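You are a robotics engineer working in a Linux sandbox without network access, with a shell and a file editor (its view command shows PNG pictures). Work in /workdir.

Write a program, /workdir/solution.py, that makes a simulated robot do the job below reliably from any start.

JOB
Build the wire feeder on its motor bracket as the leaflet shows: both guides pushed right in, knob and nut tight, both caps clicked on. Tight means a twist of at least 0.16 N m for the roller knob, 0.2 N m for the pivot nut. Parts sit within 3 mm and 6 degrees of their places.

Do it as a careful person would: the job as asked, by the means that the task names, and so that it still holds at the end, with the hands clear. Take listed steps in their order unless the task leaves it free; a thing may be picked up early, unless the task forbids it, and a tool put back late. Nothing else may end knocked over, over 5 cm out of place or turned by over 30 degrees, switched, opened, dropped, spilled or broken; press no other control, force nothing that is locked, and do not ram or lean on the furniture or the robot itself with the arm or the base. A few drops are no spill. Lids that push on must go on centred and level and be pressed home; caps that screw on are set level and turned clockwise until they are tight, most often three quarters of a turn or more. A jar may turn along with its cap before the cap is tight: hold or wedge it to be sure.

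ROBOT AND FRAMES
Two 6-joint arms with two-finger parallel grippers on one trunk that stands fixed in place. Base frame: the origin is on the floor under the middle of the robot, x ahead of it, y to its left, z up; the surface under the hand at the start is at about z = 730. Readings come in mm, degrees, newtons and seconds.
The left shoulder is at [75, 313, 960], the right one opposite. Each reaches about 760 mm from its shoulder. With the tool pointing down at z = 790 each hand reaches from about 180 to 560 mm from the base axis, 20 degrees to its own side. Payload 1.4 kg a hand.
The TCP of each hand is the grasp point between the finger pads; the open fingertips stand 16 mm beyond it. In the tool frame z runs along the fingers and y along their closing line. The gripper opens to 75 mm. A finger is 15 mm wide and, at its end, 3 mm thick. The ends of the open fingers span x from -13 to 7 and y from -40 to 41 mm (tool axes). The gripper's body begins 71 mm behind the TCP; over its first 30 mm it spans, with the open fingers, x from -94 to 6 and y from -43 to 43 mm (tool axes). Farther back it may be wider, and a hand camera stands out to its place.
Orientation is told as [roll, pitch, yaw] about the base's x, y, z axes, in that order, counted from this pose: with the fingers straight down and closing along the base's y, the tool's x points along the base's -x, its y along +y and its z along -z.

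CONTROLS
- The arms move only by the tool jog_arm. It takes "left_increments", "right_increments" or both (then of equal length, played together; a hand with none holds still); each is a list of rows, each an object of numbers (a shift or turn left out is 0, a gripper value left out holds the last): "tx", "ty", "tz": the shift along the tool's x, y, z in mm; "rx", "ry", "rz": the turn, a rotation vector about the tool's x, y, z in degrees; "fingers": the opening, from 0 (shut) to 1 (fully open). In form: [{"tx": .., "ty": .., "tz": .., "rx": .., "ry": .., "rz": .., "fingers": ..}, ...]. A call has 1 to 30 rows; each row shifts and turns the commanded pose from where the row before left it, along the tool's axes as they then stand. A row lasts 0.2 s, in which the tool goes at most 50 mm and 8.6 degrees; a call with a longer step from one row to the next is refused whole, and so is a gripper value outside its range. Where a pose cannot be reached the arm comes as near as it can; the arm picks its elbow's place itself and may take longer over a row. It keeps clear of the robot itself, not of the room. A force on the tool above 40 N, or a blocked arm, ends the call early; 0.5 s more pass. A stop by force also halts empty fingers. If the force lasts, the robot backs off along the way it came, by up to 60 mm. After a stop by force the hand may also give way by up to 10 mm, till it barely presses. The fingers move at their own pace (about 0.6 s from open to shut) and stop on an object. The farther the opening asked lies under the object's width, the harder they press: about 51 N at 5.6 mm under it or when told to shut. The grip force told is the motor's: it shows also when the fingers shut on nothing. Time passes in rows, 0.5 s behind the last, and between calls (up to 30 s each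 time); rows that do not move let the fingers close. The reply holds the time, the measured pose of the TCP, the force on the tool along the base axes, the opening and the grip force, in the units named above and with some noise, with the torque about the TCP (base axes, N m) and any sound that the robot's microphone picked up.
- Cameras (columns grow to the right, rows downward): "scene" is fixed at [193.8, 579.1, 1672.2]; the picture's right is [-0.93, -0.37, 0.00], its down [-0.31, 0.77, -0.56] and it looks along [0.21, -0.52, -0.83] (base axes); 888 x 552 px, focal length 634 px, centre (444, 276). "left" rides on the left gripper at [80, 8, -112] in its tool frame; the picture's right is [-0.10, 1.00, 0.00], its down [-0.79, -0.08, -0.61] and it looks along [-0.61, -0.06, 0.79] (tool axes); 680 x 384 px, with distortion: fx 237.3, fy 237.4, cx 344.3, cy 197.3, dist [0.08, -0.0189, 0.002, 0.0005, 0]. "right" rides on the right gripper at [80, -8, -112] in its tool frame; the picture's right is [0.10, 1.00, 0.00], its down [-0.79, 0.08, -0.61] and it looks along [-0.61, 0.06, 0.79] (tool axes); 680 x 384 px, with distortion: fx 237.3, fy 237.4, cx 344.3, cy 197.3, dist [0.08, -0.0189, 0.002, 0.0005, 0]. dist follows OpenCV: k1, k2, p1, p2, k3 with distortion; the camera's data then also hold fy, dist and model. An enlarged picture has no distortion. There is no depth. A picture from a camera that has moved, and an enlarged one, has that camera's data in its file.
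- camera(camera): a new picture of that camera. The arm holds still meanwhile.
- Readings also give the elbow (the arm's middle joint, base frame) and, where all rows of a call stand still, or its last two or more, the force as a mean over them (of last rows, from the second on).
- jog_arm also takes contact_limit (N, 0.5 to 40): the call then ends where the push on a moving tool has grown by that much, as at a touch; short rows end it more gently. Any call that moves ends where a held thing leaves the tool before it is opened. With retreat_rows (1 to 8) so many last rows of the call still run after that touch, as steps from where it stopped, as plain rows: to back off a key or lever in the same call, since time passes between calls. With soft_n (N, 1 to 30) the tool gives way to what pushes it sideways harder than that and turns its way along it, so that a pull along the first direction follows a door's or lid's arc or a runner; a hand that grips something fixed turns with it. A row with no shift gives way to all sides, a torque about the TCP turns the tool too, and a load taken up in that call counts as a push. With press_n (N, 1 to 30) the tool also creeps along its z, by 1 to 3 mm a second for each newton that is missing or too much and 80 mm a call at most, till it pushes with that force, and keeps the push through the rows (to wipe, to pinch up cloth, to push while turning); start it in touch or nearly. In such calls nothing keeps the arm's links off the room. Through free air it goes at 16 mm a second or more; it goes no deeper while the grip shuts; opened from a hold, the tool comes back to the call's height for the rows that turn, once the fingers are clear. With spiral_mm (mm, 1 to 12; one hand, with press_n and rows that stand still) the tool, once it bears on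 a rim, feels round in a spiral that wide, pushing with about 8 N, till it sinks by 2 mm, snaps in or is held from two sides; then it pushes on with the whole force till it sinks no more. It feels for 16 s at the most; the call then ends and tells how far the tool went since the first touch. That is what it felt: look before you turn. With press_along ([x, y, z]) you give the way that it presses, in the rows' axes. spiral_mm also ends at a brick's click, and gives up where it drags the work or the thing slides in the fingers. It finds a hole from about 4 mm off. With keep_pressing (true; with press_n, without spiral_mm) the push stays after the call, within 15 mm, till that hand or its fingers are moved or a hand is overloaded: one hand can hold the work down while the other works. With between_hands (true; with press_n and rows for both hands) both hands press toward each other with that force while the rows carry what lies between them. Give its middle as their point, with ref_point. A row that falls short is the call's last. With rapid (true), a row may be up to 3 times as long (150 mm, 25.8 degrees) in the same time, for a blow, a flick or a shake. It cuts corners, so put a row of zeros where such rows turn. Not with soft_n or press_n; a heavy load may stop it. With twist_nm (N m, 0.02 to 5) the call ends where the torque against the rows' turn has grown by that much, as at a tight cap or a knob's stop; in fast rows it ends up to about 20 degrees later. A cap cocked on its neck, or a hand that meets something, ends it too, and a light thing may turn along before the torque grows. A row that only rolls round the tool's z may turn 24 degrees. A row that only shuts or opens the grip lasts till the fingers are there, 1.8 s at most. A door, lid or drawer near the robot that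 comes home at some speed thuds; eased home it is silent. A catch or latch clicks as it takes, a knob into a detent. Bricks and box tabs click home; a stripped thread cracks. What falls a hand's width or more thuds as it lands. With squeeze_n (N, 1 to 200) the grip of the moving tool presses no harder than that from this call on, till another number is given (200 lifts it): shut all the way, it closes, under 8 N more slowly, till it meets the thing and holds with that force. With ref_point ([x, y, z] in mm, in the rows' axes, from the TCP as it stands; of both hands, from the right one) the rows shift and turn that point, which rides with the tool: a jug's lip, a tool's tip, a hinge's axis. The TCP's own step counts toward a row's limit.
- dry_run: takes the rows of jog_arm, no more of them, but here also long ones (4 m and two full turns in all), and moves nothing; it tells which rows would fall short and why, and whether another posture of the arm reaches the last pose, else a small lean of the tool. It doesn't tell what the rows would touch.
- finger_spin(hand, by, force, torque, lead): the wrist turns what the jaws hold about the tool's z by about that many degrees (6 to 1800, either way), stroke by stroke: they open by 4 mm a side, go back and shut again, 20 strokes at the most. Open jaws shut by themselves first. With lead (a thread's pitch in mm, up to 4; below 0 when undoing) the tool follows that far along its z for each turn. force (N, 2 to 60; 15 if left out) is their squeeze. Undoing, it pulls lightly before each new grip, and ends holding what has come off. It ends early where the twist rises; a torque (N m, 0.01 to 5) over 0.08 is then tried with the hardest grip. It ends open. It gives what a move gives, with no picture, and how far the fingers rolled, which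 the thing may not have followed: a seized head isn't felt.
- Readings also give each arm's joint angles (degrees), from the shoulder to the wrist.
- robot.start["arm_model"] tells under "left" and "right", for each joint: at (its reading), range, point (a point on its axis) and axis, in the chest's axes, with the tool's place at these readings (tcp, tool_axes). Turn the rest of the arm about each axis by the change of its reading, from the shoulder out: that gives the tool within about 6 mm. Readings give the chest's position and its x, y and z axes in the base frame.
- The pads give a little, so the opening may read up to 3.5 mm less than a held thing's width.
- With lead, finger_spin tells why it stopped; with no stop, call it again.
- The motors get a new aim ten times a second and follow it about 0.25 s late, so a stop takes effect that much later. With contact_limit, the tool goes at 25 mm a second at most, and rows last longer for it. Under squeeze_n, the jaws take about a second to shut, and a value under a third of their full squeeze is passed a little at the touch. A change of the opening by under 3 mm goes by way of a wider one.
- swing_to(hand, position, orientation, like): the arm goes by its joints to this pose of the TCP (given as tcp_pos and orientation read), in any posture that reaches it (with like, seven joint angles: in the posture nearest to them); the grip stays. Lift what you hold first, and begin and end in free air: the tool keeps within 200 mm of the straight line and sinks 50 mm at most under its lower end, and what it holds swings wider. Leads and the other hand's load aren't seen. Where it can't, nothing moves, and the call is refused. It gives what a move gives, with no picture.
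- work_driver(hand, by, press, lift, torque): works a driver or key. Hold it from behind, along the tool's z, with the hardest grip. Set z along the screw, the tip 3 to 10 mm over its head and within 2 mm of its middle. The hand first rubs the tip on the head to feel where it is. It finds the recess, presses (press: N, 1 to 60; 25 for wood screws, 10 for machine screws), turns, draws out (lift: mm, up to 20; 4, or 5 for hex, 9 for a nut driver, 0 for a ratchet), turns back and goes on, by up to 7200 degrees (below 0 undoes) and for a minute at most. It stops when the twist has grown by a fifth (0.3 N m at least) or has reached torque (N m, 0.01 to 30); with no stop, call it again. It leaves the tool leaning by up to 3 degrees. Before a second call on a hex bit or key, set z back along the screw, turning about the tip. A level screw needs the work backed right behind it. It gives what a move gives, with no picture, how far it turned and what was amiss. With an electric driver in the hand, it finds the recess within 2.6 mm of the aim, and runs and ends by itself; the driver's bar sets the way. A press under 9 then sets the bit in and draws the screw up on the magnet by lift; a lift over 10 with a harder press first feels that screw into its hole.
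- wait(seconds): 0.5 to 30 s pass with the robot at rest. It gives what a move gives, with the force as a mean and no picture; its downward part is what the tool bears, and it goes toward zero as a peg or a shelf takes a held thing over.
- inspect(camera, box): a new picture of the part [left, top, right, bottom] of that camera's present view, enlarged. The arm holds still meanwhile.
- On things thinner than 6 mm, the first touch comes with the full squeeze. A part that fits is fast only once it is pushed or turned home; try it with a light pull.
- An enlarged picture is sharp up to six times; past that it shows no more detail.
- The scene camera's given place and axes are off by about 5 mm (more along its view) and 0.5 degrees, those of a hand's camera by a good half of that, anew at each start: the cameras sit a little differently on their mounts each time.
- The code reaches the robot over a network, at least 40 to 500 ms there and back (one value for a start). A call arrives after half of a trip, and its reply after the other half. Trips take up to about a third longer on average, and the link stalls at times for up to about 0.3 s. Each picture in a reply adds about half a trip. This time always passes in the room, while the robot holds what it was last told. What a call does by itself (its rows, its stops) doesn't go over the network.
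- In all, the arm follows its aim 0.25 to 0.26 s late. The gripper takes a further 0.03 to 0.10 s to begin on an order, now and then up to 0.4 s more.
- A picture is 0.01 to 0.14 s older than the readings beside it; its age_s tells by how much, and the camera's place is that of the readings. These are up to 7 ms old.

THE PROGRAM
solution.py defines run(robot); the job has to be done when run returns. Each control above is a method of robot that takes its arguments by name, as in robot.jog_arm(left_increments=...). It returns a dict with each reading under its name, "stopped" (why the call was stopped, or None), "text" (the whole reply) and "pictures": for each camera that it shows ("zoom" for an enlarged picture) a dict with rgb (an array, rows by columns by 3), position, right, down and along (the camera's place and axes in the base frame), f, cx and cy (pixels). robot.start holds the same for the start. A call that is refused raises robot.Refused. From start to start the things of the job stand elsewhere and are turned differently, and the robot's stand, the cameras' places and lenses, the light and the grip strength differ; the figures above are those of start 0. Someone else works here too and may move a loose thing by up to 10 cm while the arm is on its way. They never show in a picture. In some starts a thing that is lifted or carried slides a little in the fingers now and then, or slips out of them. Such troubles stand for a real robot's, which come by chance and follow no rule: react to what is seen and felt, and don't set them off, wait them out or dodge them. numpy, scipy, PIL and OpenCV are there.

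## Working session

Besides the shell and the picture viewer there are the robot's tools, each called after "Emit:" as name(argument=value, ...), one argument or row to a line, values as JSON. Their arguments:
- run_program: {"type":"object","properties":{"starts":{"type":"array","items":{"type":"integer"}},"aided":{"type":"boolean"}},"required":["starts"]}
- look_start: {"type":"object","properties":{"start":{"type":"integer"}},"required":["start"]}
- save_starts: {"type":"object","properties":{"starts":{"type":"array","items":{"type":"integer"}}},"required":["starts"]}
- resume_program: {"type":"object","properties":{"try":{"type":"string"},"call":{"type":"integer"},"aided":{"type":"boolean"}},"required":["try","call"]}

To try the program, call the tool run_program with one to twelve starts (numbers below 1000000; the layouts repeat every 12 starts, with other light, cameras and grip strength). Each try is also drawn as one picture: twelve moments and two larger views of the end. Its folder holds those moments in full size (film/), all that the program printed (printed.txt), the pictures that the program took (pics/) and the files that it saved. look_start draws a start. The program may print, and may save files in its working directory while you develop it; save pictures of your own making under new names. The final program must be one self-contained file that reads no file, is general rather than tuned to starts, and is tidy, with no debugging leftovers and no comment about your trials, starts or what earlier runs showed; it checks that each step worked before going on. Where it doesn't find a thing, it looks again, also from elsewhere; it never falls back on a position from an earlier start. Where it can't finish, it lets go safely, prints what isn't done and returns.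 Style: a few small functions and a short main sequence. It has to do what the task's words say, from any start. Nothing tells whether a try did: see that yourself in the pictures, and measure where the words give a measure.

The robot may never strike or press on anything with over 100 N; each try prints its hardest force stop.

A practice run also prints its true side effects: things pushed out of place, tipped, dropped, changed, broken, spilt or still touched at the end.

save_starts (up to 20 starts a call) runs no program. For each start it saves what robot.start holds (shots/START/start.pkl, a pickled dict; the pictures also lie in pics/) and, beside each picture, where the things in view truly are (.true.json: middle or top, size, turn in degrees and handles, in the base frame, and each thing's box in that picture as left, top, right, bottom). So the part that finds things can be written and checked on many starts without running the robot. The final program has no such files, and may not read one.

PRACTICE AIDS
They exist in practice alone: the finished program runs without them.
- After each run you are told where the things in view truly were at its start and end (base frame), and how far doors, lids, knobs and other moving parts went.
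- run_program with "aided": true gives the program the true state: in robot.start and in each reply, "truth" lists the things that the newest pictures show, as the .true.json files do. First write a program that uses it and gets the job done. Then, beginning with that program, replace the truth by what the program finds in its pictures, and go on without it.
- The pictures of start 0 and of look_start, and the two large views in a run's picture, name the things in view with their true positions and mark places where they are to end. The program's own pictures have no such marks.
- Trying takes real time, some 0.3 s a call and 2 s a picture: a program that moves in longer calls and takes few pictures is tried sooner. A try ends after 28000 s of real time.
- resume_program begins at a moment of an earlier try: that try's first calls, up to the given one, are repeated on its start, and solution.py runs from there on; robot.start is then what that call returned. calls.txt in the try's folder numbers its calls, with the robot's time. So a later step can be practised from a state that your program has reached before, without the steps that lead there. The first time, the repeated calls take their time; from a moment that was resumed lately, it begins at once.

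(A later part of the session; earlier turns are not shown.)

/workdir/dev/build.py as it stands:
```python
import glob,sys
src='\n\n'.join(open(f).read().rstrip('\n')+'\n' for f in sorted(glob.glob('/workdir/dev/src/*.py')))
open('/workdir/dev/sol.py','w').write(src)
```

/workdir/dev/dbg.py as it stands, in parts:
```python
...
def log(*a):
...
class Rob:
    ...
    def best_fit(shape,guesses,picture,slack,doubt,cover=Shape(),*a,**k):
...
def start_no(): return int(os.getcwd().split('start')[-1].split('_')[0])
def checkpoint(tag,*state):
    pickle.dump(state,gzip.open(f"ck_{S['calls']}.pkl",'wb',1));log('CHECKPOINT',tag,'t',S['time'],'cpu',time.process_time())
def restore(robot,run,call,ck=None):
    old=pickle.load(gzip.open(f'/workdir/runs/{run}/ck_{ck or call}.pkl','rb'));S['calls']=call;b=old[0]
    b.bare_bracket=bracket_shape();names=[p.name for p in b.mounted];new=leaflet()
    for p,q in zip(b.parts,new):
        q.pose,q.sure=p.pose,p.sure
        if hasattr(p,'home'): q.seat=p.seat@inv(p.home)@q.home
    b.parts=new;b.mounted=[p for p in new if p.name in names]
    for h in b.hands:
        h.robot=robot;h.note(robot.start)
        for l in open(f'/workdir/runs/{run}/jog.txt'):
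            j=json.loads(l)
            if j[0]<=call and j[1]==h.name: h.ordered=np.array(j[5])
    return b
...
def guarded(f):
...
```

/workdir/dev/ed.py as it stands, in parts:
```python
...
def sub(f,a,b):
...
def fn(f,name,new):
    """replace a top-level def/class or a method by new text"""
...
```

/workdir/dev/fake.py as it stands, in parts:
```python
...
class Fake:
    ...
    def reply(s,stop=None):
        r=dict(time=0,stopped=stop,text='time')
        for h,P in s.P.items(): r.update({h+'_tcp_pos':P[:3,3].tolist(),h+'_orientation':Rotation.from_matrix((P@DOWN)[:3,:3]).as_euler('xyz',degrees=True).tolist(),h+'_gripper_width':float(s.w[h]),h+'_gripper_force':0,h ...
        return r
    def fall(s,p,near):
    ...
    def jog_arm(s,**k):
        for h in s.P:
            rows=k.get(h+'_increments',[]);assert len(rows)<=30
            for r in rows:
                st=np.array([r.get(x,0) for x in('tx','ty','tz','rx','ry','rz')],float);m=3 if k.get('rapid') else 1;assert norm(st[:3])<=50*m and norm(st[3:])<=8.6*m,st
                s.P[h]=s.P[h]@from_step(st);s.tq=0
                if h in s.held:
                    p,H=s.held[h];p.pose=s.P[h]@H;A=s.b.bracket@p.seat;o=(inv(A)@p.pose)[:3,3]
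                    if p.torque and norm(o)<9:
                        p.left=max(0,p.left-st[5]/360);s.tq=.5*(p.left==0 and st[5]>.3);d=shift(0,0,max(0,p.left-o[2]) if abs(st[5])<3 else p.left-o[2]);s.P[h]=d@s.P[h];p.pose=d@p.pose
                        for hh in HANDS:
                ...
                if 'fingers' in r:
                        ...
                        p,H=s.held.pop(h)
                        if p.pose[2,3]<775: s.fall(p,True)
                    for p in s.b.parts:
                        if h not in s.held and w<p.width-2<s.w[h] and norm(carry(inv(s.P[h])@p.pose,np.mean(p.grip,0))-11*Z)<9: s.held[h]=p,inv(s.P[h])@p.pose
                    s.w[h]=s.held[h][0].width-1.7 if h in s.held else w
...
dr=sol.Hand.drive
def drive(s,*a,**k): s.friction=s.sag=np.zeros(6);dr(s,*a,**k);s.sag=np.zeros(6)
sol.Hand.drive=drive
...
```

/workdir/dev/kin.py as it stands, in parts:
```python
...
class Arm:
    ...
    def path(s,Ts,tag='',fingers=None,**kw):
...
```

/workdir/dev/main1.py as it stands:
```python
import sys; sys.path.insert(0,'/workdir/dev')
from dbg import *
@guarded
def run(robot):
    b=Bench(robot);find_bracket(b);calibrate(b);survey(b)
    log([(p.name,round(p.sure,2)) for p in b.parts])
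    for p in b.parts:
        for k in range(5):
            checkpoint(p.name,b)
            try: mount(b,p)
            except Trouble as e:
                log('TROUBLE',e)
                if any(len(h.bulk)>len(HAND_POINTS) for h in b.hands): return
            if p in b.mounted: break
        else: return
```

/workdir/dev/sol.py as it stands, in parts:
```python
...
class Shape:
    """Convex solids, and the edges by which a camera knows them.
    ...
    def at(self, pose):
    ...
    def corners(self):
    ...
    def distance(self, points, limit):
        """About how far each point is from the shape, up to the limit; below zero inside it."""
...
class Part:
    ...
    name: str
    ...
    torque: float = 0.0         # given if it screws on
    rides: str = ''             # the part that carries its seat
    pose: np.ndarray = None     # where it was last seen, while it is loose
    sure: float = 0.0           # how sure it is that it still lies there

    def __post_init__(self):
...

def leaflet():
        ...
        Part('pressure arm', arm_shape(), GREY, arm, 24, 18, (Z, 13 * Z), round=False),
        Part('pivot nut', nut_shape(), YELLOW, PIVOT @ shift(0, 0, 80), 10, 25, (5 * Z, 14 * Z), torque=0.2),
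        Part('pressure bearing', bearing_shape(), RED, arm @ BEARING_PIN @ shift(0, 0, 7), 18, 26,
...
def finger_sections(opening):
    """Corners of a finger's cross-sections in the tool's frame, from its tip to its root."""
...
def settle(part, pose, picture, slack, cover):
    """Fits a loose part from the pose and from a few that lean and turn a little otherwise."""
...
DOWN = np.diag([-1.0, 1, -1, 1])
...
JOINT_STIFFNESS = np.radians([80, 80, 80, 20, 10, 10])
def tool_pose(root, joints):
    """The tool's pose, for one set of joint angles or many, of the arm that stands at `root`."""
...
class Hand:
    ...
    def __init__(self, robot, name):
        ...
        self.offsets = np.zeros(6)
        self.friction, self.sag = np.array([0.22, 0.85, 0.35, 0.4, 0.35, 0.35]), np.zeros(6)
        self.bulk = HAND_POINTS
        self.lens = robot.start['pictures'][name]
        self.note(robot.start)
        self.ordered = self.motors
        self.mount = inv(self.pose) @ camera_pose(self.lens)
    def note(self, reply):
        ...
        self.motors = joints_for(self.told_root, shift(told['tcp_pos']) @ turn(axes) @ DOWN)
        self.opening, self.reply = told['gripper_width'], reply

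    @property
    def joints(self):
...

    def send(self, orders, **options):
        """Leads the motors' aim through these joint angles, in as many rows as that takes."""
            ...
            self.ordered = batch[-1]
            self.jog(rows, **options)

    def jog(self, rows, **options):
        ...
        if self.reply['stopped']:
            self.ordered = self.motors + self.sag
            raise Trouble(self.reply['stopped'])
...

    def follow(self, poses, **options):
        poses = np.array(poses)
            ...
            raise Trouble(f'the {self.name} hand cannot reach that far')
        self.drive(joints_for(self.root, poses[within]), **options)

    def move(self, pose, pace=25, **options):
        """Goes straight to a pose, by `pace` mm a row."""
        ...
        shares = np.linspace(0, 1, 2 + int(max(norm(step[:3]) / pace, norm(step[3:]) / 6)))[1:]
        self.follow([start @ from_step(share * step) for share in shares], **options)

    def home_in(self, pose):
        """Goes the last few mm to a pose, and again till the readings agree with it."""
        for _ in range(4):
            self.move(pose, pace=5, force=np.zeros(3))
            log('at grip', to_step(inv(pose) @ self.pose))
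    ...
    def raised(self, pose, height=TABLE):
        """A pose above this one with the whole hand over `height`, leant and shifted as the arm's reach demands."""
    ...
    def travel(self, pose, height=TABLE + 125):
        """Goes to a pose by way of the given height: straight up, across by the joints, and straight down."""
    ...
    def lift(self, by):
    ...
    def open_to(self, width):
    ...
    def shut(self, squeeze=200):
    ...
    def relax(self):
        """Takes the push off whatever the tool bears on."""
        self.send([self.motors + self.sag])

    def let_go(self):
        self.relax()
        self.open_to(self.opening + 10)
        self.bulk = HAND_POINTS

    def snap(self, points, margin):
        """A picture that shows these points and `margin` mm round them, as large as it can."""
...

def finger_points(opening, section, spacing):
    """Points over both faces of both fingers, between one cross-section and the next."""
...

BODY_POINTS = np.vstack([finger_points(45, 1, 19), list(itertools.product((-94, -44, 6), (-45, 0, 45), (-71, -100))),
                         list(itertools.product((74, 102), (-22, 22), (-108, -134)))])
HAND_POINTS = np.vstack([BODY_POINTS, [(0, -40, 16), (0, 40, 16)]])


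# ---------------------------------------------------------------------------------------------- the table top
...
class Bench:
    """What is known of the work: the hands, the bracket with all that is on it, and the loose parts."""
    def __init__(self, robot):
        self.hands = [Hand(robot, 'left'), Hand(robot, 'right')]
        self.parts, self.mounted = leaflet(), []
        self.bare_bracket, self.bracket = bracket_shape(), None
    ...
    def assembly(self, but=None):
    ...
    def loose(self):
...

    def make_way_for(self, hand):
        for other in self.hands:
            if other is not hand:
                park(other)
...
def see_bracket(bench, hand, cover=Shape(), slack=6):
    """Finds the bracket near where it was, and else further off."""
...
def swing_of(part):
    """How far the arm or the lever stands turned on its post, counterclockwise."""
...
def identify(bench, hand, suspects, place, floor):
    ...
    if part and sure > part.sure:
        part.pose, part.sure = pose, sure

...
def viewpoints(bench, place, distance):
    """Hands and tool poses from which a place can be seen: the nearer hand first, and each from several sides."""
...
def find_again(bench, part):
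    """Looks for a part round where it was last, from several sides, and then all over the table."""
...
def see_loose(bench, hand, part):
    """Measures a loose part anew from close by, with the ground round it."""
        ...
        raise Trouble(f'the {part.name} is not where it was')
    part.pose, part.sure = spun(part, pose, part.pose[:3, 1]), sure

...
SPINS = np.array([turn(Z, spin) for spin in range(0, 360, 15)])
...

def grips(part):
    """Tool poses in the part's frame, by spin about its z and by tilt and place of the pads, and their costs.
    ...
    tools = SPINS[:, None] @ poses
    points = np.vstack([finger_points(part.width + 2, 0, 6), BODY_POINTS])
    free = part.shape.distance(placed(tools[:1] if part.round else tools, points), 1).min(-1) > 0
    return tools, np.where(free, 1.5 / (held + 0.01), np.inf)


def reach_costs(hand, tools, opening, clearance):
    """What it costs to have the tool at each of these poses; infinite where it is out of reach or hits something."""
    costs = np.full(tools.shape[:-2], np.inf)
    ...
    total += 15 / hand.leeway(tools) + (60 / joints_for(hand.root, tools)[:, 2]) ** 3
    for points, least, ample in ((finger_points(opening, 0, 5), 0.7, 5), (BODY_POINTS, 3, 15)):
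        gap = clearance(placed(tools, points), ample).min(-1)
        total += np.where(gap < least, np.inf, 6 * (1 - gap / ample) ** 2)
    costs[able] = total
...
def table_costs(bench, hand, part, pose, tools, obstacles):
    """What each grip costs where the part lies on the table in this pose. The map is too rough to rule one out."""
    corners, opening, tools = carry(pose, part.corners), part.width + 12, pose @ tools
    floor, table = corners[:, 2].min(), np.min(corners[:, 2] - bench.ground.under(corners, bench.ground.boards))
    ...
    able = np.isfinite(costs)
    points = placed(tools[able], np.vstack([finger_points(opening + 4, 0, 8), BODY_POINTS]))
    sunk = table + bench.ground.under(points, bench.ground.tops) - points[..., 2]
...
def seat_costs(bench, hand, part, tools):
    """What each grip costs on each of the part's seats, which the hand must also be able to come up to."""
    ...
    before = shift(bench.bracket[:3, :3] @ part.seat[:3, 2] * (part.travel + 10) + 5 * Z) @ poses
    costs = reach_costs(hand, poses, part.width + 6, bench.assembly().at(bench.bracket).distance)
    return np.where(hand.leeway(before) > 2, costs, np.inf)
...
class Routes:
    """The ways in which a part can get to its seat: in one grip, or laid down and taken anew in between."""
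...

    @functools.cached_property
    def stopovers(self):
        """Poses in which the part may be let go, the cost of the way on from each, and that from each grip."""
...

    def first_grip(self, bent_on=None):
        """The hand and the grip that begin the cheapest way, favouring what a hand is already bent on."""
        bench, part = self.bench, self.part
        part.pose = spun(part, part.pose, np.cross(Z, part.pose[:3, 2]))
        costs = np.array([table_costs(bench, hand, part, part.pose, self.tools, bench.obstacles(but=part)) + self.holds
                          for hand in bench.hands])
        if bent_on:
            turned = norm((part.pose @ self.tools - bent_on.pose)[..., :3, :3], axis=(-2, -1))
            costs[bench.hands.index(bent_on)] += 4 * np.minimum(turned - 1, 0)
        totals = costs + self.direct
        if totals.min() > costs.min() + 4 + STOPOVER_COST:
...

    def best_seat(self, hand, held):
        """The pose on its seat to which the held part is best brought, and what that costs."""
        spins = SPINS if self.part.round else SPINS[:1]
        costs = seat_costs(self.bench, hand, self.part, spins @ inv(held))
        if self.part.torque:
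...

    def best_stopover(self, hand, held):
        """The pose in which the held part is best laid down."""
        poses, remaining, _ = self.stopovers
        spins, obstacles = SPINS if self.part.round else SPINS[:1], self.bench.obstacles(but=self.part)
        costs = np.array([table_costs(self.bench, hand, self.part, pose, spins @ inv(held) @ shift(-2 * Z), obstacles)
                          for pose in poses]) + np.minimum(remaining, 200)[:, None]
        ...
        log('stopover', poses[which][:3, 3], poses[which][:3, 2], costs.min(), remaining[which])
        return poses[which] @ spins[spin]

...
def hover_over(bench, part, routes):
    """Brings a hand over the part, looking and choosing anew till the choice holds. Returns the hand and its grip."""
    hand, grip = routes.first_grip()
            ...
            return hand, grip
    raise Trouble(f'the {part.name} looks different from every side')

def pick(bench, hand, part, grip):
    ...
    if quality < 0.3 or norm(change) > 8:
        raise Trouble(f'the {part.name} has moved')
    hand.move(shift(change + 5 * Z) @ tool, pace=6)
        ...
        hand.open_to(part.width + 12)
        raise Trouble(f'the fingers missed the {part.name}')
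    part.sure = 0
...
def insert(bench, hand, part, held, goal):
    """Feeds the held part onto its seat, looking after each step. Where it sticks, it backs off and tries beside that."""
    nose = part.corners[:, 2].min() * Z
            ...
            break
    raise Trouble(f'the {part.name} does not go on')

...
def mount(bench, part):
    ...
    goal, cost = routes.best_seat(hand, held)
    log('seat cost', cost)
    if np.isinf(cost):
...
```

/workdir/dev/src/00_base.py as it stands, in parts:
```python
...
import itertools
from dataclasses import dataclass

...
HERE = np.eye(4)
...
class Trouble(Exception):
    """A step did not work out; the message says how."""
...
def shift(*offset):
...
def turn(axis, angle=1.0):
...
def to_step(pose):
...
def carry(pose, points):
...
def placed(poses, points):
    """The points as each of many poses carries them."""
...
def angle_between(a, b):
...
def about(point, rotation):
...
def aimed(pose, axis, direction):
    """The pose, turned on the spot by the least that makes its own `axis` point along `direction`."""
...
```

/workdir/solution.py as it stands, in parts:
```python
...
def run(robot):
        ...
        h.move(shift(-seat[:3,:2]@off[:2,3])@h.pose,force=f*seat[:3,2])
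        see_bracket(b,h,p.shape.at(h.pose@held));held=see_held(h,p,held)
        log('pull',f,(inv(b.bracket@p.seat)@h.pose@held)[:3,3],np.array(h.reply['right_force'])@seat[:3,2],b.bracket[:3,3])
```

```bash
cd /workdir/dev && cp -r src old/src_030 && python3 - <<'E'
from ed import *
# ---- hand
sub('40_','''        self.friction, self.sag = np.array([0.22, 0.85, 0.35, 0.4, 0.35, 0.35]), np.zeros(6)
        self.bulk = HAND_POINTS
''','''        self.friction = np.array([0.22, 0.85, 0.35, 0.4, 0.35, 0.35])
        self.held = None            # the pose, in the tool's frame, of the part between the fingers
        self.source = None          # the tool's pose when it took that part up
        self.bulk = HAND_POINTS     # points all over the hand and that part
        self.heard_snap = False
''')
sub('40_','''        self.opening, self.reply = told['gripper_width'], reply
''','''        self.opening, self.reply = told['gripper_width'], reply
        self.heard_snap |= 'snap' in reply['text']
''')
sub('40_','self.ordered = self.motors + self.sag','self.ordered = self.motors')
fn('40_','drive','''
    def drive(self, path, force=None):
        """Follows a path of joint angles, aiming ahead by what friction and the wanted force take.

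        Moves through free air (with no force given) refine what is known of the friction and of the motors' aim.
        """
        ways = np.clip(np.diff([self.joints, *path], axis=0) * len(path) / 0.1, -1, 1)
        orders = path - self.offsets + ways * self.friction
        if force is not None:
            nudged = tool_pose(self.root, path[-1] + np.eye(6)) - tool_pose(self.root, path[-1])
            orders += np.degrees(nudged[:, :3, 3]) @ force / 1000 / JOINT_STIFFNESS
        self.send(orders)
        if force is None:
            short = path[-1] - self.joints
            if norm((tool_pose(self.root, path[-1]) - self.pose)[:3, 3]) > 20:
                log('short', short)
                self.relax()
                raise Trouble(f'something is in the way of the {self.name} hand')
            self.ordered = self.ordered - 0.45 * short
            self.friction = np.clip(self.friction + 0.1 * short.clip(-0.5, 0.5) * ways[-1], 0.1, 1.5)
''')
sub('40_','def follow(self, poses, **options)','def follow(self, poses, force=None)')
sub('40_','poses[within]), **options)','poses[within]), force)')
sub('40_','def move(self, pose, pace=25, **options)','def move(self, pose, pace=25, force=None)')
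sub('40_','for share in shares], **options)','for share in shares], force)')
sub('40_','def send(self, orders, **options)','def send(self, orders)')
sub('40_','self.jog(rows, **options)','self.jog(rows)')
sub('40_','self.move(pose, pace=5, force=np.zeros(3))','self.move(pose, pace=5)')
sub('40_','self.send([self.motors + self.sag])','self.send([self.motors])')
fn('40_','let_go','''
    def let_go(self):
        self.relax()
        self.held, self.bulk = None, HAND_POINTS
        self.open_to(self.opening + 10)
''')
fn('40_','finger_points','''
def finger_points(section, spacing, opening, stroke=0):
    """Points over both faces of both fingers between one cross-section and the next, as they open by `stroke`."""
    low, high = finger_sections(opening)[section:section + 2] + np.outer([0, 0.5, 0, 0.5], stroke * Y)
    rows = np.linspace(low, high, 1 + int(abs(high[0, 2] - low[0, 2]) / spacing))
    points = np.vstack([np.linspace(row[:2], row[2:], 2 + int(np.ptp(row[:, 0]) / spacing)).reshape(-1, 3) for row in rows])
    return np.vstack([points, points * [1, -1, 1]])
''')
sub('40_','finger_points(45, 1, 19)','finger_points(1, 19, 20, 25)')
sub('40_','''(0, 40, 16)]])
''','''(0, 40, 16)]])
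SIGHT_POINTS = np.linspace((10, 0, -2), (50, 0, -65), 9)
''')
# ---- plan
sub('60_','''    points = np.vstack([finger_points(part.width + 2, 0, 6), BODY_POINTS])
    free = part.shape.distance(placed(tools[:1] if part.round else tools, points), 1).min(-1) > 0
''','''    points = np.vstack([finger_points(0, 4, part.width + 3, 8), BODY_POINTS])
    free = [part.shape.distance(placed(spun, points), 2).min(-1) > 1 for spun in (tools[:1] if part.round else tools)]
''')
sub('60_','def reach_costs(hand, tools, opening, clearance)','def reach_costs(hand, tools, opening, stroke, clearance)')
sub('60_','''    for points, least, ample in ((finger_points(opening, 0, 5), 0.7, 5), (BODY_POINTS, 3, 15)):
        gap = clearance(placed(tools, points), ample).min(-1)
''','''    for points, least, ample in ((finger_points(0, 5, opening, stroke), 0.7, 5), (BODY_POINTS, 3, 15), (SIGHT_POINTS, 0, 5)):
        gap = clearance(placed(tools, points), ample).min(-1).clip(0)
''')
sub('60_','corners, opening, tools = carry(pose, part.corners), part.width + 12, pose @ tools','corners, tools = carry(pose, part.corners), pose @ tools')
sub('60_','reach_costs(hand, tools, opening,\n','reach_costs(hand, tools, part.width, 12,\n')
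sub('60_','finger_points(opening + 4, 0, 8)','finger_points(0, 8, part.width + 8, 8)')
sub('60_','reach_costs(hand, poses, part.width + 6,','reach_costs(hand, poses, part.width, 6,')
sub('60_','def first_grip(self, bent_on=None):','def first_grip(self, bent_on=None, stubborn=0):')
sub('60_','''            costs[bench.hands.index(bent_on)] += 4 * np.minimum(turned - 1, 0)
''','''            costs[bench.hands.index(bent_on)] += stubborn * np.minimum(turned - 1, 0)
''')
sub('60_','''        if bent_on:
            turned = norm((part.pose @ self.tools - bent_on.pose)[..., :3, :3], axis=(-2, -1))
            costs[bench.hands.index(bent_on)] += stubborn * np.minimum(turned - 1, 0)
''','''        for hand, tool, weight in part.tried + list(favoured):
            unlike = norm((part.pose @ self.tools - tool) * [1, 1, 1, 0.005], axis=(-2, -1))
            costs[bench.hands.index(hand)] += weight * np.maximum(1 - unlike, 0)
''')
sub('60_','''def first_grip(self, bent_on=None, stubborn=0):
        """The hand and the grip that begin the cheapest way, favouring what a hand is already bent on."""''','''def first_grip(self, *favoured):
        """The hand and the grip that begin the cheapest way. What has been tried before costs more."""''')
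sub('60_','def best_seat(self, hand, held):','def best_seat(self, hand):')
sub('60_','self.part, spins @ inv(held))','self.part, spins @ inv(hand.held))')
sub('60_','def best_stopover(self, hand, held):\n        """The pose in which','def best_stopover(self, hand):\n        """The tool\'s pose in which')
sub('60_','spins @ inv(held) @ shift(-2 * Z)','spins @ inv(hand.held) @ shift(-2 * Z)')
sub('60_','return poses[which] @ spins[spin]','return poses[which] @ spins[spin] @ inv(hand.held)')
sub('60_','def grips(part):','@functools.cache\ndef grips(part):')
# ---- part
sub('20_','''    pose: np.ndarray = None     # where it was last seen, while it is loose
    sure: float = 0.0           # how sure it is that it still lies there
''','''    pose: np.ndarray = None     # where it was last seen or let go
    sure: float = 0.0           # how sure it is that it lies there
    fast: bool = False          # it has been felt to be tight, or has clicked
    tried: list = field(default_factory=list)   # hands and tool poses with which it has been gripped, and a weight
''')
sub('00_','import dataclass','import dataclass, field')
# ---- look
fn('55_','see_held','''
def see_held(hand, part, cover=Shape(), on_post=False):
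    """Measures how the part sits between the fingers: near where it is thought to be, and else further off."""
    if hand.opening < part.width - 5:
        raise Trouble(f'the {part.name} has slipped out')
    frame = hand.pose @ spun(hand.held, Y)
    spin = inv(frame) @ hand.pose @ hand.held
    best = frame, 0.4 if on_post else 0.0
    for slack, tilts, spins, trust in ((4, (0, -6, 6), [0], 1.0), (10, range(-60, 61, 6), range(-24, 25, 3), 0.8)):
        picture = hand.snap(carry(frame @ spin, part.corners), slack + 2)
        guesses = [hand.pose @ about(11 * Z, turn(Y, tilt)) @ inv(hand.pose) @ frame @ turn(Z, angle)
                   for tilt in tilts for angle in ([0] if part.round else spins)]
        doubt = (4, 1, 4, 1.5, 5, 0.001 if part.round else 5)
        pose, quality = best_fit(part.shape.at(spin), guesses, picture, slack, doubt, cover)
        best = max(best, (pose, trust * quality), key=lambda fit: fit[1])
        log('held', part.name, (inv(hand.pose) @ pose)[:3, 3], to_step(inv(frame) @ pose), quality)
        if on_post or best[1] > 0.5:
            break
    if best[1] < 0.25:
        raise Trouble(f'the {part.name} is not to be seen between the fingers')
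    hand.held = inv(hand.pose) @ best[0] @ spin
    hand.bulk = np.vstack([HAND_POINTS, carry(hand.held, part.corners)])


def see_on_post(bench, hand, part, heights):
    """How high over its seat the part sits on its post, looked for near these heights; None if it is not seen there."""
    see_bracket(bench, hand, part.shape.at(bench.bracket @ part.seat @ shift(heights[0] * Z)))
    seat = bench.bracket @ part.seat
    guesses = np.array([seat @ shift(height * Z) @ turn(Z, angle)
                        for height in heights for angle in ([0] if part.round else range(-9, 7, 3))])
    picture = hand.snap(np.vstack(placed(guesses, part.corners)), 6)
    doubt = (0.7, 0.7, 3, 2, 2, 0.001 if part.round else 4)
    pose, quality = best_fit(part.shape, guesses, picture, 2, doubt, bench.assembly().at(bench.bracket))
    off = to_step(inv(seat) @ pose)
    log('seated', part.name, off, quality)
    return off[2] if quality > 0.42 and norm(off[:2]) < 3 and norm(off[3:5]) < 5 + off[2] else None


def height_on_post(bench, part):
    """The same for a part that was let go or lost near its seat, looked for from several sides if need be."""
    seat = bench.bracket @ part.seat
    if part.sure or part.pose is None or norm((part.pose - seat)[:3, 3]) > part.travel + 25:
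        return None
    heights, views = np.arange(0, part.travel, 2.5), viewpoints(bench, seat[:3, 3], 80)
    for hand, pose in [(bench.busy, None), *itertools.islice(views, 3)]:
        if pose is not None:
            bench.make_way_for(hand)
            hand.travel(pose)
            hand.open_to(60)
        if norm((hand.pose - seat)[:3, 3]) < 100 and (height := see_on_post(bench, hand, part, heights)) is not None:
            return height
    return None
''')
fn('55_','spun','')
sub('55_','''    part.pose, part.sure = spun(part, pose, part.pose[:3, 1]), sure''','''    part.pose, part.sure = pose, sure''')
sub('55_','\n\n\n\n\n','\n\n\n')
open('src/00_base.py','a').write('''

def spun(pose, across):
    """The pose, turned about its z so that its y comes nearest to the given direction."""
    x, y, _ = across @ pose[:3, :3]
    return pose @ turn(Z, np.degrees(np.arctan2(-x, y)))
''')
sub('60_','''        part.pose = spun(part, part.pose, np.cross(Z, part.pose[:3, 2]))
''','''        if part.round:
            part.pose = spun(part.pose, np.cross(Z, part.pose[:3, 2]))
''')
sub('60_','placed(spun, points), 2).min(-1) > 1 for spun in','placed(row, points), 2).min(-1) > 1 for row in')
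sub('50_','''    def make_way_for(self, hand):
''','''    def make_way_for(self, hand):
        self.busy = hand
''')
sub('50_','''        self.parts, self.mounted''','''        self.busy = self.hands[0]
        self.parts, self.mounted''')
E
cat > src/70_work.py <<'E'
# ---------------------------------------------------------------------------------------------- handling the parts

SEARCH = np.array([(0, 0), (0.8, 0), (-0.8, 0), (1.6, 0), (-1.6, 0), (0, 1), (0, -1), (2.5, 0), (-2.5, 0)])


def hover_over(bench, part, routes):
    """Brings a hand over the part, looking and choosing anew till the choice holds. Returns the hand and its grip."""
    hand, grip = routes.first_grip()
    for stubborn in (4, 8, 16, 32):
        chosen, tool = hand, part.pose @ grip
        bench.make_way_for(hand)
        hand.travel(hand.raised(shift(65 * Z) @ tool))
        hand.open_to(part.width + 12)
        see_loose(bench, hand, part)
        hand, grip = routes.first_grip((hand, tool, -stubborn))
        if hand is chosen and norm(to_step(inv(tool) @ part.pose @ grip)) < 30:
            return hand, grip
    raise Trouble(f'the {part.name} looks different from every side')


def close_on(hand, part):
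    """Shuts the fingers on the part that lies between them, which centres it and sets it square to them."""
    held = inv(hand.pose) @ part.pose
    hand.shut()
    log('closed', hand.opening, hand.reply[hand.name + '_gripper_force'])
    if not -4 < hand.opening - part.width < 1.5:
        hand.open_to(part.width + 12)
        raise Trouble(f'the fingers missed the {part.name}')
    middle = np.mean(part.grip, 0)
    hand.held = aimed(shift(-carry(held, middle) * Y) @ held @ shift(middle), Z, held[:3, 2] * [1, 0, 1]) @ shift(-middle)
    part.sure = 0


def pick(bench, hand, part, grip):
    """Takes up the part that the hand hovers over."""
    tool = part.pose @ grip
    part.tried.append((hand, tool, 5))
    hand.move(hand.raised(shift(25 * Z) @ tool), pace=12)
    picture = hand.snap(carry(part.pose, part.corners), 8)
    pose, quality = settle(part, part.pose, picture, 5, bench.obstacles(but=part))
    change = carry(pose, np.mean(part.grip, 0)) - carry(part.pose, np.mean(part.grip, 0))
    log('near', change, quality)
    if quality < 0.3 or norm(change) > 8:
        raise Trouble(f'the {part.name} has moved')
    hand.move(shift(change + 5 * Z) @ tool, pace=6)
    hand.home_in(shift(change) @ tool)
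    part.pose, hand.source = pose, shift(change) @ tool
    close_on(hand, part)
    hand.lift(35)
    see_held(hand, part)


def release(hand, part):
    part.pose = hand.pose @ hand.held
    hand.let_go()
    hand.lift(28)


def lay_down(hand, part, tool):
    hand.travel(hand.raised(shift(12 * Z) @ tool))
    hand.move(shift(-3 * Z) @ tool, pace=3, force=np.zeros(3))
    release(hand, part)


def free_hand(bench, part):
    """Ends a hold that came to nothing: a part that is well on its post stays there, another goes back to its place."""
    hand, seat = bench.busy, bench.bracket @ part.seat
    if hand.held is not None:
        *aside, height = carry(inv(seat) @ hand.pose @ hand.held, np.mean(part.grip, 0)) - np.mean(part.grip, 0)
        if hand.opening < part.width - 5 or norm(aside) < 4 and -5 < height < 0.6 * part.travel:
            release(hand, part)
        else:
            if norm(aside) < 25 and -5 < height < part.travel + 8:
                hand.move(shift(seat[:3, 2] * (part.travel + 10 - height)) @ hand.pose, pace=3, force=np.zeros(3))
            lay_down(hand, part, hand.source)


def off_seat(bench, hand, part, goal, on_post):
    """How far the held part's leading end is beside its seat's axis, and how high over its seat."""
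    see_bracket(bench, hand, part.shape.at(hand.pose @ hand.held))
    see_held(hand, part, bench.assembly().at(bench.bracket), on_post)
    nose = part.corners[:, 2].min() * Z
    off = inv(bench.bracket @ part.seat) @ hand.pose @ hand.held @ inv(goal)
    *aside, height = carry(off, nose) - nose
    log('off', np.array(aside), height, to_step(off)[3:], hand.reply[hand.name + '_force'])
    if on_post and (angle_between(off[:3, 2], Z) > 10 or angle_between(bench.bracket[:3, 2], Z) > 5):
        raise Trouble(f'the {part.name} sits askew')
    return np.array(aside), height


def insert(bench, hand, part, goal):
    """Feeds the held part onto its seat, looking after each step. Where it sticks, it backs off and tries beside that."""
    home = 7.5 if part.torque else 3 if part.clicks else 0.8
    last, stuck, misses = np.inf, 0, 0
    for _ in range(80):
        aside, height = off_seat(bench, hand, part, goal, last < part.travel - 3)
        stuck = stuck + 1 if abs(last - height) < 1 and height < part.travel + 3 else 0
        last, seat = height, bench.bracket @ part.seat
        if stuck > (0 if height < home else 1 if height < 2 else 9):
            return
        beside = SEARCH[misses] @ (inv(seat) @ spun(seat, hand.pose[:3, 1]))[:2, :2].T
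        force = seat[:3, :3] @ [*np.clip(0.5 * stuck * (beside - aside), -2, 2), -(1.2 + 0.8 * seat[2, 2]) * stuck]
        step = 5 if height < part.travel + 6 else height - part.travel - 3
        if stuck > 3:
            step, force, last = -3, np.zeros(3), height + 9
            misses += 1 if height > part.travel - 3 else 3
        elif part.travel + 1 < height < part.travel + 6 and norm(aside - beside) > 1.5:
            step, last = height - part.travel - 2.5, np.inf
        target = seat @ shift(*beside, max(height - step, -1.5)) @ goal @ inv(hand.held)
        hand.move(target, pace=2.5, force=force if min(height, height - step) < part.travel + 2 else None)
        if misses >= len(SEARCH):
            break
    raise Trouble(f'the {part.name} does not go on')


def press(bench, hand, part, goal):
    """Presses a cap harder and harder; tells whether it was heard to snap on, or else is seen to be right down."""
    for force in range(6, 28, 3):
        if not hand.heard_snap:
            hand.move(hand.pose, force=-force * Z)
            log('press', force)
    return hand.heard_snap or off_seat(bench, hand, part, goal, True)[1] < 0.8


def put_on(bench, hand, part, goal):
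    """Brings the held part home, or starts it on its thread, and lets it go."""
    hand.heard_snap = False
    insert(bench, hand, part, goal)
    if part.clicks:
        part.fast = press(bench, hand, part, goal)
    if part.torque:
        hand.follow(swing(bench, hand, part, hand.pose, -1), force=-2 * Z)
    release(hand, part)


def fetch(bench, part):
    """Takes the loose part, and either puts it on or lays it down so that it can be taken better."""
    if not part.sure:
        find_again(bench, part)
    routes = Routes(bench, part)
    hand, grip = hover_over(bench, part, routes)
    pick(bench, hand, part, grip)
    goal, cost = routes.best_seat(hand)
    log('seat cost', cost)
    if np.isinf(cost):
        lay_down(hand, part, routes.best_stopover(hand))
    else:
        hand.travel(bench.bracket @ part.seat @ shift((part.travel + 10) * Z) @ goal @ inv(hand.held))
        put_on(bench, hand, part, goal)


def reach_for(bench, hand, part, grip, height):
    """Brings the open fingers over a part that is on its post."""
    bench.make_way_for(hand)
    hand.travel(hand.raised(shift(25 * Z) @ bench.bracket @ part.seat @ shift(height * Z) @ grip))
    hand.open_to(part.width + 12)


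def straddle(bench, hand, part, grip, height):
    """Sets the open fingers round a part that is on its post; returns its height as it is seen now."""
    height = see_on_post(bench, hand, part, [height])
    if height is None:
        raise Trouble(f'the {part.name} is not to be seen on its post')
    part.pose = bench.bracket @ part.seat @ shift(height * Z)
    hand.home_in(part.pose @ grip)
    return height


def post_grip(bench, part):
    """The hand and the grip with which the part is best held on its post, and can be turned there the farthest."""
    tools, holds = grips(part)
    costs = np.array([seat_costs(bench, hand, part, tools)[0] for hand in bench.hands]) + holds
    merits = np.sum(1 / (costs + 5), 1) if part.torque else -costs.min(1)
    which, grip = np.unravel_index(merits.argmax(), merits.shape)
    return bench.hands[which], tools[costs[which, :, grip].argmin(), grip]


def push_home(bench, part, height):
    """Grips a part anew that is on its post but not home, and brings it there."""
    hand, grip = post_grip(bench, part)
    reach_for(bench, hand, part, grip, height)
    straddle(bench, hand, part, grip, height)
    close_on(hand, part)
    put_on(bench, hand, part, HERE)
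E
cat > src/80_screw.py <<'E'
# ---------------------------------------------------------------------------------------------- the knob and the nut

def swing(bench, hand, part, tool, way):
    """The tool poses, 7.5 degrees apart, through which the hand can turn about the part's seat from this one."""
    axis = bench.bracket @ part.seat
    poses = np.array([axis @ turn(Z, way * angle) @ inv(axis) @ tool for angle in np.arange(0, 230, 7.5)])
    obstacles = bench.assembly().at(bench.bracket)
    free = np.isfinite(reach_costs(hand, shift(3 * Z) @ poses, part.width, 8, obstacles.distance))
    return poses[:1 + np.argmin(np.r_[free[1:], False])]


def twist(hand):
    """The clockwise twist of the tool beyond the wrist's friction, from the told torque and the last joint's lag."""
    lag = (hand.motors - hand.ordered)[5]
    return (hand.reply[f'{hand.name}_torque'][2] + lag * JOINT_STIFFNESS[5]) / 2 - 0.1


def wind_up(bench, part, height, way):
    """Brings a hand over the part, turned as far as it goes against the given way. Returns the hand and its grip."""
    hand, grip = post_grip(bench, part)
    seat = bench.bracket @ part.seat
    grip = inv(seat) @ swing(bench, hand, part, seat @ grip, -way)[-1]
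    reach_for(bench, hand, part, grip, height)
    return hand, grip


def tighten(hand, part, stroke):
    """Makes a stroke step by step; tells whether the part resisted with well over its torque."""
    excess = []
    for pose in stroke[1:]:
        hand.follow([pose], force=-Z)
        excess.append(max(0, twist(hand) - part.torque))
        log('tighten', twist(hand), hand.reply[f'{hand.name}_torque'][2], hand.opening, hand.pose[2, 3] - pose[2, 3])
        if hand.opening < part.width - 4:
            break
        if sum(excess[-6:]) > 0.4:
            return True
    return False


def screw(bench, part, height):
    """Runs a part that sits on its thread down, stroke by stroke, and tightens it."""
    hand, grip = wind_up(bench, part, height, -1)
    stiff = False
    for _ in range(30):
        height = straddle(bench, hand, part, grip, height)
        stroke = swing(bench, hand, part, hand.pose, -1)
        if height > 1.8 and not stiff:
            hand.shut(25)
            hand.follow(stroke, force=-2 * Z)
            stiff = twist(hand) > part.torque
            log('stroke', len(stroke), twist(hand), hand.opening)
        else:
            hand.shut()
            part.fast = tighten(hand, part, stroke)
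        hand.relax()
        hand.open_to(part.width + 12)
        if part.fast:
            return hand.lift(28)
        hand.follow(stroke[norm(stroke - hand.pose, axis=1)[:, 1].argmin()::-1])
    raise Trouble(f'the {part.name} does not get tight')


def undo(bench, part, height):
    """Loosens a tight part by one stroke."""
    hand, grip = wind_up(bench, part, height, 1)
    straddle(bench, hand, part, grip, height)
    close_on(hand, part)
    part.fast = False
    hand.follow(swing(bench, hand, part, hand.pose, 1)[:8], force=np.zeros(3))
    release(hand, part)


def straighten(bench, arm):
    """Swings the pressure arm to where the bearing and the lever have room, by closing the fingers on its fork."""
    tips = np.array([shift(92, 0, 21) @ spin @ turn(Y, tilt) @ DOWN @ shift(-16 * Z)
                     for spin in SPINS[::12] for tilt in range(-45, 46, 15)])
    obstacles = bench.assembly(but=arm).at(bench.bracket)
    costs = [reach_costs(hand, bench.bracket @ arm.home @ tips, 14, 34, obstacles.distance) for hand in bench.hands]
    which, tip = np.unravel_index(np.argmin(costs), np.shape(costs))
    hand = bench.hands[which]
    bench.make_way_for(hand)
    hand.travel(shift(25 * Z) @ bench.bracket @ arm.home @ tips[tip])
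    for _ in range(6):
        hand.open_to(48)
        see_bracket(bench, hand)
        log('straighten', swing_of(arm))
        if abs(swing_of(arm)) < 0.8:
            return hand.lift(25)
        hand.home_in(bench.bracket @ arm.home @ tips[tip])
        hand.shut(7)
    hand.open_to(48)
    raise Trouble(f'the {arm.name} does not swing back')
E
cat > src/90_main.py <<'E'
# ---------------------------------------------------------------------------------------------- the job

def advance(bench, part):
    """Looks how far the part has got and takes the next step with it; tells whether it is mounted as it should be."""
    free_hand(bench, part)
    height = height_on_post(bench, part)
    swung = [other for other in bench.mounted if other.name == part.clamps and abs(swing_of(other)) > 1.2 + 0.4 * part.fast]
    if height is None:
        fetch(bench, part)
    elif part.torque and part.fast and (swung or height > 2.5):
        undo(bench, part, height)
    elif swung:
        straighten(bench, *swung)
    elif part.torque and not part.fast:
        screw(bench, part, height)
    elif height > (2.5 if part.fast else 1.5) or part.clicks and not part.fast:
        push_home(bench, part, height)
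    else:
        return True
    return False


def persist(step, *arguments, tries=4):
    """Repeats a step until it neither reports trouble nor asks to go on; tells whether it came to that."""
    for _ in range(tries):
        try:
            checkpoint(getattr(arguments[-1], 'name', ''), arguments[0])
            if step(*arguments) is not False:
                return True
        except Trouble as trouble:
            log('TROUBLE', trouble)
            print(f'Trying again: {trouble}.')
    return False


def mount(bench, part):
    if part in bench.mounted:
        bench.mounted.remove(part)
        part.pose = bench.bracket @ part.seat
    if not persist(advance, bench, part, tries=25):
        persist(free_hand, bench, part)
        return False
    bench.mounted.append(part)
    return True


def run(robot):
    bench = Bench(robot)
    guides = bench.parts[:2]    # nothing holds them in, so they are looked at once more at the end
    if all(persist(step, bench) for step in (find_bracket, calibrate, survey)):
        for part in bench.parts + guides:
            if not mount(bench, part):
                break
    persist(park, bench.busy)
    missing = [part.name for part in bench.loose()]
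    print(f'Not done: {", ".join(missing)}.' if missing else 'The wire feeder is built.')
E
python3 - <<'E'
from ed import *
sub('20_','''    rides: str = \'\'             # the part that carries its seat
''','''    rides: str = \'\'             # the part that carries its seat
    clamps: str = \'\'            # the part that can no longer swing once it is tight
''')
sub('20_','(5 * Z, 14 * Z), torque=0.2),',"(5 * Z, 14 * Z), torque=0.2,\n             clamps='pressure arm'),")
sub('/workdir/dev/dbg.py','''def checkpoint(tag,*state):
''','''def checkpoint(tag,*state):
    if not isinstance(state[0],Bench): return
''')
sub('/workdir/dev/dbg.py','def restore(','sol.checkpoint=checkpoint\nsol.print=lambda *a:None if a[0].startswith("Trying") else (log(*a),print(*a))\ndef restore(')
sub('/workdir/dev/dbg.py','q.pose,q.sure=p.pose,p.sure',"q.pose,q.sure,q.fast,q.tried=p.pose,p.sure,p.fast,getattr(p,'tried',[])")
open('main1.py','w').write('''import sys; sys.path.insert(0,'/workdir/dev')
from dbg import *
run=guarded(sol.run)
''')
sub('/workdir/dev/fake.py','s.friction=s.sag=np.zeros(6);dr(s,*a,**k);s.sag=np.zeros(6)','s.friction=np.zeros(6);dr(s,*a,**k)')
E
python3 build.py; cp main1.py ../solution.py; timeout 500 python3 fake.py 9; ./lg /tmp/fk | grep -v tighten | tail -70
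```

```text
Not done: roller knob, pressure arm, pivot nut, pressure bearing, bearing cap, tension lever, lever cap.
[725] seated roller knob [ 1.75 -1.87  7.5   0.49  0.87  0.  ] 0.30
[761] TROUBLE the roller knob is not to be found
[761] CHECKPOINT roller knob t 0 cpu 63.95
[766] seated roller knob [ 3.27  0.03 -0.34  0.23  1.77  0.  ] 0.71
[770] seated roller knob [ 2.86 -1.54  0.18  0.4   1.25  0.  ] 0.69
[775] seated roller knob [ 1.45 -2.12  7.26  0.34  0.7   0.  ] 0.29
[811] TROUBLE the roller knob is not to be found
[811] CHECKPOINT roller knob t 0 cpu 66.62
[816] seated roller knob [ 3.22  0.11 -0.43  0.38  1.62 -0.  ] 0.69
[820] seated roller knob [ 2.82 -1.52  0.29  0.31  1.27  0.  ] 0.71
[825] seated roller knob [ 1.45 -2.21  7.57  0.38  0.74  0.  ] 0.29
[861] TROUBLE the roller knob is not to be found
[861] CHECKPOINT roller knob t 0 cpu 69.27
[866] seated roller knob [ 3.44 -0.11 -0.3   0.23  1.42  0.  ] 0.76
[870] seated roller knob [ 2.81 -1.55  0.21  0.37  1.16  0.  ] 0.71
[875] seated roller knob [ 1.41 -2.09  7.2   0.54  0.73 -0.  ] 0.28
[911] TROUBLE the roller knob is not to be found
[911] CHECKPOINT roller knob t 0 cpu 71.94
[916] seated roller knob [ 3.28  0.04 -0.38  0.27  1.72  0.  ] 0.71
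[920] seated roller knob [ 2.83 -1.54  0.27  0.4   1.24  0.  ] 0.71
[925] seated roller knob [ 1.76 -1.89  7.56  0.6   0.84  0.  ] 0.31
[961] TROUBLE the roller knob is not to be found
[961] CHECKPOINT roller knob t 0 cpu 74.53
[966] seated roller knob [ 3.31  0.04 -0.4   0.23  1.68  0.  ] 0.72
[970] seated roller knob [ 2.82 -1.55  0.28  0.4   1.25  0.  ] 0.71
[975] seated roller knob [ 1.88 -1.49  5.43  0.36  0.52  0.  ] 0.28
[1011] TROUBLE the roller knob is not to be found
[1011] CHECKPOINT roller knob t 0 cpu 77.12
[1016] seated roller knob [ 3.26  0.1  -0.38  0.33  1.73  0.  ] 0.71
[1020] seated roller knob [ 2.85 -1.55  0.15  0.41  1.15  0.  ] 0.69
[1025] seated roller knob [ 0.04 -2.33 -1.17 -0.35 -0.28  0.  ] 0.25
[1061] TROUBLE the roller knob is not to be found
[1061] CHECKPOINT roller knob t 0 cpu 79.71
[1066] seated roller knob [ 3.3   0.02 -0.4   0.28  1.67  0.  ] 0.72
[1070] seated roller knob [ 2.83 -1.56  0.27  0.37  1.19  0.  ] 0.70
[1075] seated roller knob [ 2.45 -0.82  3.54  0.34  0.53 -0.  ] 0.27
[1111] TROUBLE the roller knob is not to be found
[1111] CHECKPOINT roller knob t 0 cpu 82.31
[1116] seated roller knob [ 3.29 -0.05 -0.33  0.45  1.61  0.  ] 0.73
[1120] seated roller knob [ 2.88 -1.85  0.42  0.77  1.1   0.  ] 0.72
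[1125] seated roller knob [ 1.98 -1.57  5.64  0.37  0.65  0.  ] 0.28
[1161] TROUBLE the roller knob is not to be found
[1161] CHECKPOINT roller knob t 0 cpu 84.89
[1166] seated roller knob [ 3.24 -0.1   0.38  0.47  0.39 -0.  ] 0.66
[1170] seated roller knob [ 2.89 -1.97  1.75  1.2   0.39  0.  ] 0.84
[1175] seated roller knob [ 3.26 -0.94  4.57  1.36  1.09 -0.  ] 0.60
[1211] TROUBLE the roller knob is not to be found
[1211] CHECKPOINT roller knob t 0 cpu 87.39
[1216] seated roller knob [ 3.43  0.35  1.55 -0.08  1.42 -0.  ] 0.69
[1220] seated roller knob [ 2.99 -1.45  0.63  0.54  1.17 -0.  ] 0.74
[1225] seated roller knob [ 1.24 -1.97  7.16  0.21  0.38 -0.  ] 0.27
[1261] TROUBLE the roller knob is not to be found
[1261] CHECKPOINT roller knob t 0 cpu 89.99
[1266] seated roller knob [ 3.39  0.19  1.27  0.22  1.59 -0.  ] 0.71
[1270] seated roller knob [ 3.06 -1.2   2.96  0.07  0.6  -0.  ] 0.86
[1275] seated roller knob [ 3.19 -0.15  1.56  0.46  0.95 -0.  ] 0.30
[1311] TROUBLE the roller knob is not to be found
[1311] CHECKPOINT roller knob t 0 cpu 92.70
[1316] seated roller knob [ 3.39  0.24  1.27  0.42  1.44 -0.  ] 0.69
[1320] seated roller knob [ 3.04 -1.27  2.69  0.69  0.01 -0.  ] 0.90
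[1325] seated roller knob [ 2.66 -0.8   1.28  0.2   0.77 -0.  ] 0.25
[1361] TROUBLE the roller knob is not to be found
[1361] CHECKPOINT roller knob t 0 cpu 95.31
[1366] seated roller knob [ 3.41  0.36  1.38 -0.04  1.4  -0.  ] 0.69
[1370] seated roller knob [ 2.81 -0.96  2.94  1.01  0.48 -0.  ] 0.87
[1374] seated roller knob [ 2.49 -1.11  2.77  0.67  1.   -0.  ] 0.35
[1374] TROUBLE the roller knob is not to be seen on its post
[1374] CHECKPOINT roller knob t 0 cpu 96.35
[1376] Not done: roller knob, pressure arm, pivot nut, pressure bearing, bearing cap, tension lever, lever cap.
[1376] END t 0 cpu 96.37
```

```bash
cd /workdir/dev && python3 - <<'E'
from ed import *
sub('70_','-5 < height < 0.6 * part.travel','-5 < height < part.travel / 2 + 2.5')
sub('90_','''    if height is None:
''','''    if height is None and part.fast:
        raise Trouble(f'the {part.name} is not to be seen on its post')
    if height is None:
''')
sub('/workdir/dev/fake.py',"if p.pose[2,3]<775: s.fall(p,True)\n","if p.pose[2,3]<775: s.fall(p,True)\n                        else: A=s.b.bracket@p.seat;p.pose=A@shift(0,0,p.left*bool(p.torque))\n")
E
python3 build.py; timeout 500 python3 fake.py 9; ./lg /tmp/fk | grep -v tighten | tail -70
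```

```text
Not done: roller knob, pressure arm, pivot nut, pressure bearing, bearing cap, tension lever, lever cap.
[25415] TROUBLE the roller knob does not get tight
[25415] CHECKPOINT roller knob t 0 cpu 227.12
[25417] seated roller knob [-0.4   0.12 -0.34 -0.12  0.15 -0.  ] 0.93
[25421] seated roller knob [-0.39  0.08 -0.48 -0.26 -0.17 -0.  ] 0.93
[25459] seated roller knob [-0.39  0.16 -0.3  -0.13 -0.01 -0.  ] 0.95
[25497] seated roller knob [-0.5   0.21 -0.31  0.27  0.06 -0.  ] 0.96
[25535] seated roller knob [-0.39  0.16 -0.29 -0.08  0.02 -0.  ] 0.95
[25573] seated roller knob [-0.59  0.01 -0.57  0.11 -0.22 -0.  ] 0.98
[25611] seated roller knob [-0.4   0.15 -0.27 -0.13  0.03 -0.  ] 0.96
[25649] seated roller knob [-0.58  0.03 -0.56  0.13 -0.23 -0.  ] 0.98
[25687] seated roller knob [-0.39  0.15 -0.27 -0.12  0.   -0.  ] 0.96
[25725] seated roller knob [-0.37  0.15 -0.3  -0.06  0.02 -0.  ] 0.96
[25763] seated roller knob [-0.39  0.2  -0.24 -0.03  0.06 -0.  ] 0.96
[25801] seated roller knob [-0.56  0.27 -0.26  0.2   0.34 -0.  ] 0.96
[25839] seated roller knob [-0.51  0.25 -0.23  0.28  0.13 -0.  ] 0.96
[25877] seated roller knob [-0.37  0.17 -0.25 -0.06 -0.08 -0.  ] 0.95
[25915] seated roller knob [-0.44  0.21 -0.3   0.27 -0.3  -0.  ] 0.96
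[25953] seated roller knob [-0.4   0.19 -0.25 -0.07  0.06 -0.  ] 0.95
[25991] seated roller knob [-0.59  0.02 -0.55  0.12 -0.25 -0.  ] 0.98
[26029] seated roller knob [-0.39  0.16 -0.27 -0.05 -0.04 -0.  ] 0.96
[26067] seated roller knob [-0.51  0.15 -0.35  0.19 -0.18 -0.  ] 0.97
[26105] seated roller knob [-0.37  0.2  -0.2   0.01 -0.02  0.  ] 0.96
[26143] seated roller knob [-0.39  0.15 -0.28 -0.16  0.09 -0.  ] 0.96
[26181] seated roller knob [-0.36  0.22 -0.25  0.09 -0.09  0.  ] 0.95
[26219] seated roller knob [-0.51  0.28 -0.28  0.31  0.13 -0.  ] 0.96
[26257] seated roller knob [-0.51  0.26 -0.24  0.23  0.21 -0.  ] 0.96
[26295] seated roller knob [-0.38  0.19 -0.24 -0.02 -0.06  0.  ] 0.95
[26333] seated roller knob [-0.56  0.05 -0.55  0.13 -0.34 -0.  ] 0.97
[26371] seated roller knob [-0.37  0.17 -0.24 -0.09 -0.1  -0.  ] 0.96
[26409] seated roller knob [-0.49  0.24 -0.25  0.29  0.08 -0.  ] 0.97
[26447] seated roller knob [-0.38  0.17 -0.26 -0.08  0.03 -0.  ] 0.96
[26485] seated roller knob [-0.58  0.01 -0.59  0.12 -0.25 -0.  ] 0.98
[26523] seated roller knob [-0.39  0.15 -0.31 -0.04  0.01 -0.  ] 0.96
[26559] TROUBLE the roller knob does not get tight
[26559] CHECKPOINT roller knob t 0 cpu 235.38
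[26561] seated roller knob [-0.39  0.13 -0.33 -0.08  0.12 -0.  ] 0.94
[26565] seated roller knob [-0.46  0.19 -0.36  0.15  0.16 -0.  ] 0.95
[26603] seated roller knob [-0.64 -0.01 -0.63  0.19 -0.24 -0.  ] 0.98
[26641] seated roller knob [-0.39  0.21 -0.19  0.02 -0.07  0.  ] 0.96
[26679] seated roller knob [-0.38  0.17 -0.23 -0.07  0.04 -0.  ] 0.95
[26717] seated roller knob [-0.33  0.19 -0.27  0.1  -0.15  0.  ] 0.96
[26755] seated roller knob [-0.56  0.24 -0.27  0.22  0.25 -0.  ] 0.96
[26793] seated roller knob [-0.51  0.23 -0.24  0.16  0.25 -0.  ] 0.96
[26831] seated roller knob [-0.61  0.01 -0.56  0.14 -0.27 -0.  ] 0.98
[26869] seated roller knob [-0.37  0.15 -0.26 -0.1  -0.08 -0.  ] 0.96
[26907] seated roller knob [-0.49  0.28 -0.21  0.3   0.09 -0.  ] 0.96
[26945] seated roller knob [-0.38  0.17 -0.24 -0.07 -0.03 -0.  ] 0.95
[26983] seated roller knob [-0.6   0.01 -0.57  0.1  -0.25 -0.  ] 0.98
[27021] seated roller knob [-0.39  0.15 -0.28 -0.08 -0.07 -0.  ] 0.96
[27059] seated roller knob [-0.53  0.26 -0.24  0.32  0.29 -0.  ] 0.97
[27097] seated roller knob [-0.37  0.18 -0.24 -0.03  0.03 -0.  ] 0.96
[27135] seated roller knob [-0.33  0.23 -0.2   0.12 -0.2   0.  ] 0.95
[27173] seated roller knob [-0.51  0.24 -0.3   0.34 -0.08 -0.  ] 0.96
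[27211] seated roller knob [-0.5   0.22 -0.25  0.23  0.07 -0.  ] 0.96
[27249] seated roller knob [-0.39  0.17 -0.26 -0.08 -0.02 -0.  ] 0.95
[27287] seated roller knob [-0.46  0.26 -0.25  0.29 -0.06 -0.  ] 0.96
[27325] seated roller knob [-0.39  0.18 -0.26 -0.09 -0.02 -0.  ] 0.95
[27363] seated roller knob [-0.49  0.27 -0.21  0.21  0.19 -0.  ] 0.96
[27401] seated roller knob [-0.39  0.19 -0.22 -0.02 -0.01 -0.  ] 0.95
[27439] seated roller knob [-0.62 -0.01 -0.6   0.11 -0.23 -0.  ] 0.98
[27477] seated roller knob [-0.39  0.12 -0.31 -0.22 -0.02 -0.  ] 0.96
[27515] seated roller knob [-0.61  0.01 -0.59  0.12 -0.24 -0.  ] 0.98
[27553] seated roller knob [-0.38  0.15 -0.28 -0.06 -0.09 -0.  ] 0.96
[27591] seated roller knob [-0.38  0.17 -0.29 -0.04 -0.03 -0.  ] 0.96
[27629] seated roller knob [-0.62 -0.01 -0.59  0.08 -0.2  -0.  ] 0.98
[27667] seated roller knob [-0.52  0.17 -0.34  0.07  0.23  0.  ] 0.96
[27703] TROUBLE the roller knob does not get tight
[27703] CHECKPOINT roller knob t 0 cpu 244.00
[27705] Not done: roller knob, pressure arm, pivot nut, pressure bearing, bearing cap, tension lever, lever cap.
[27705] END t 0 cpu 244.02
```

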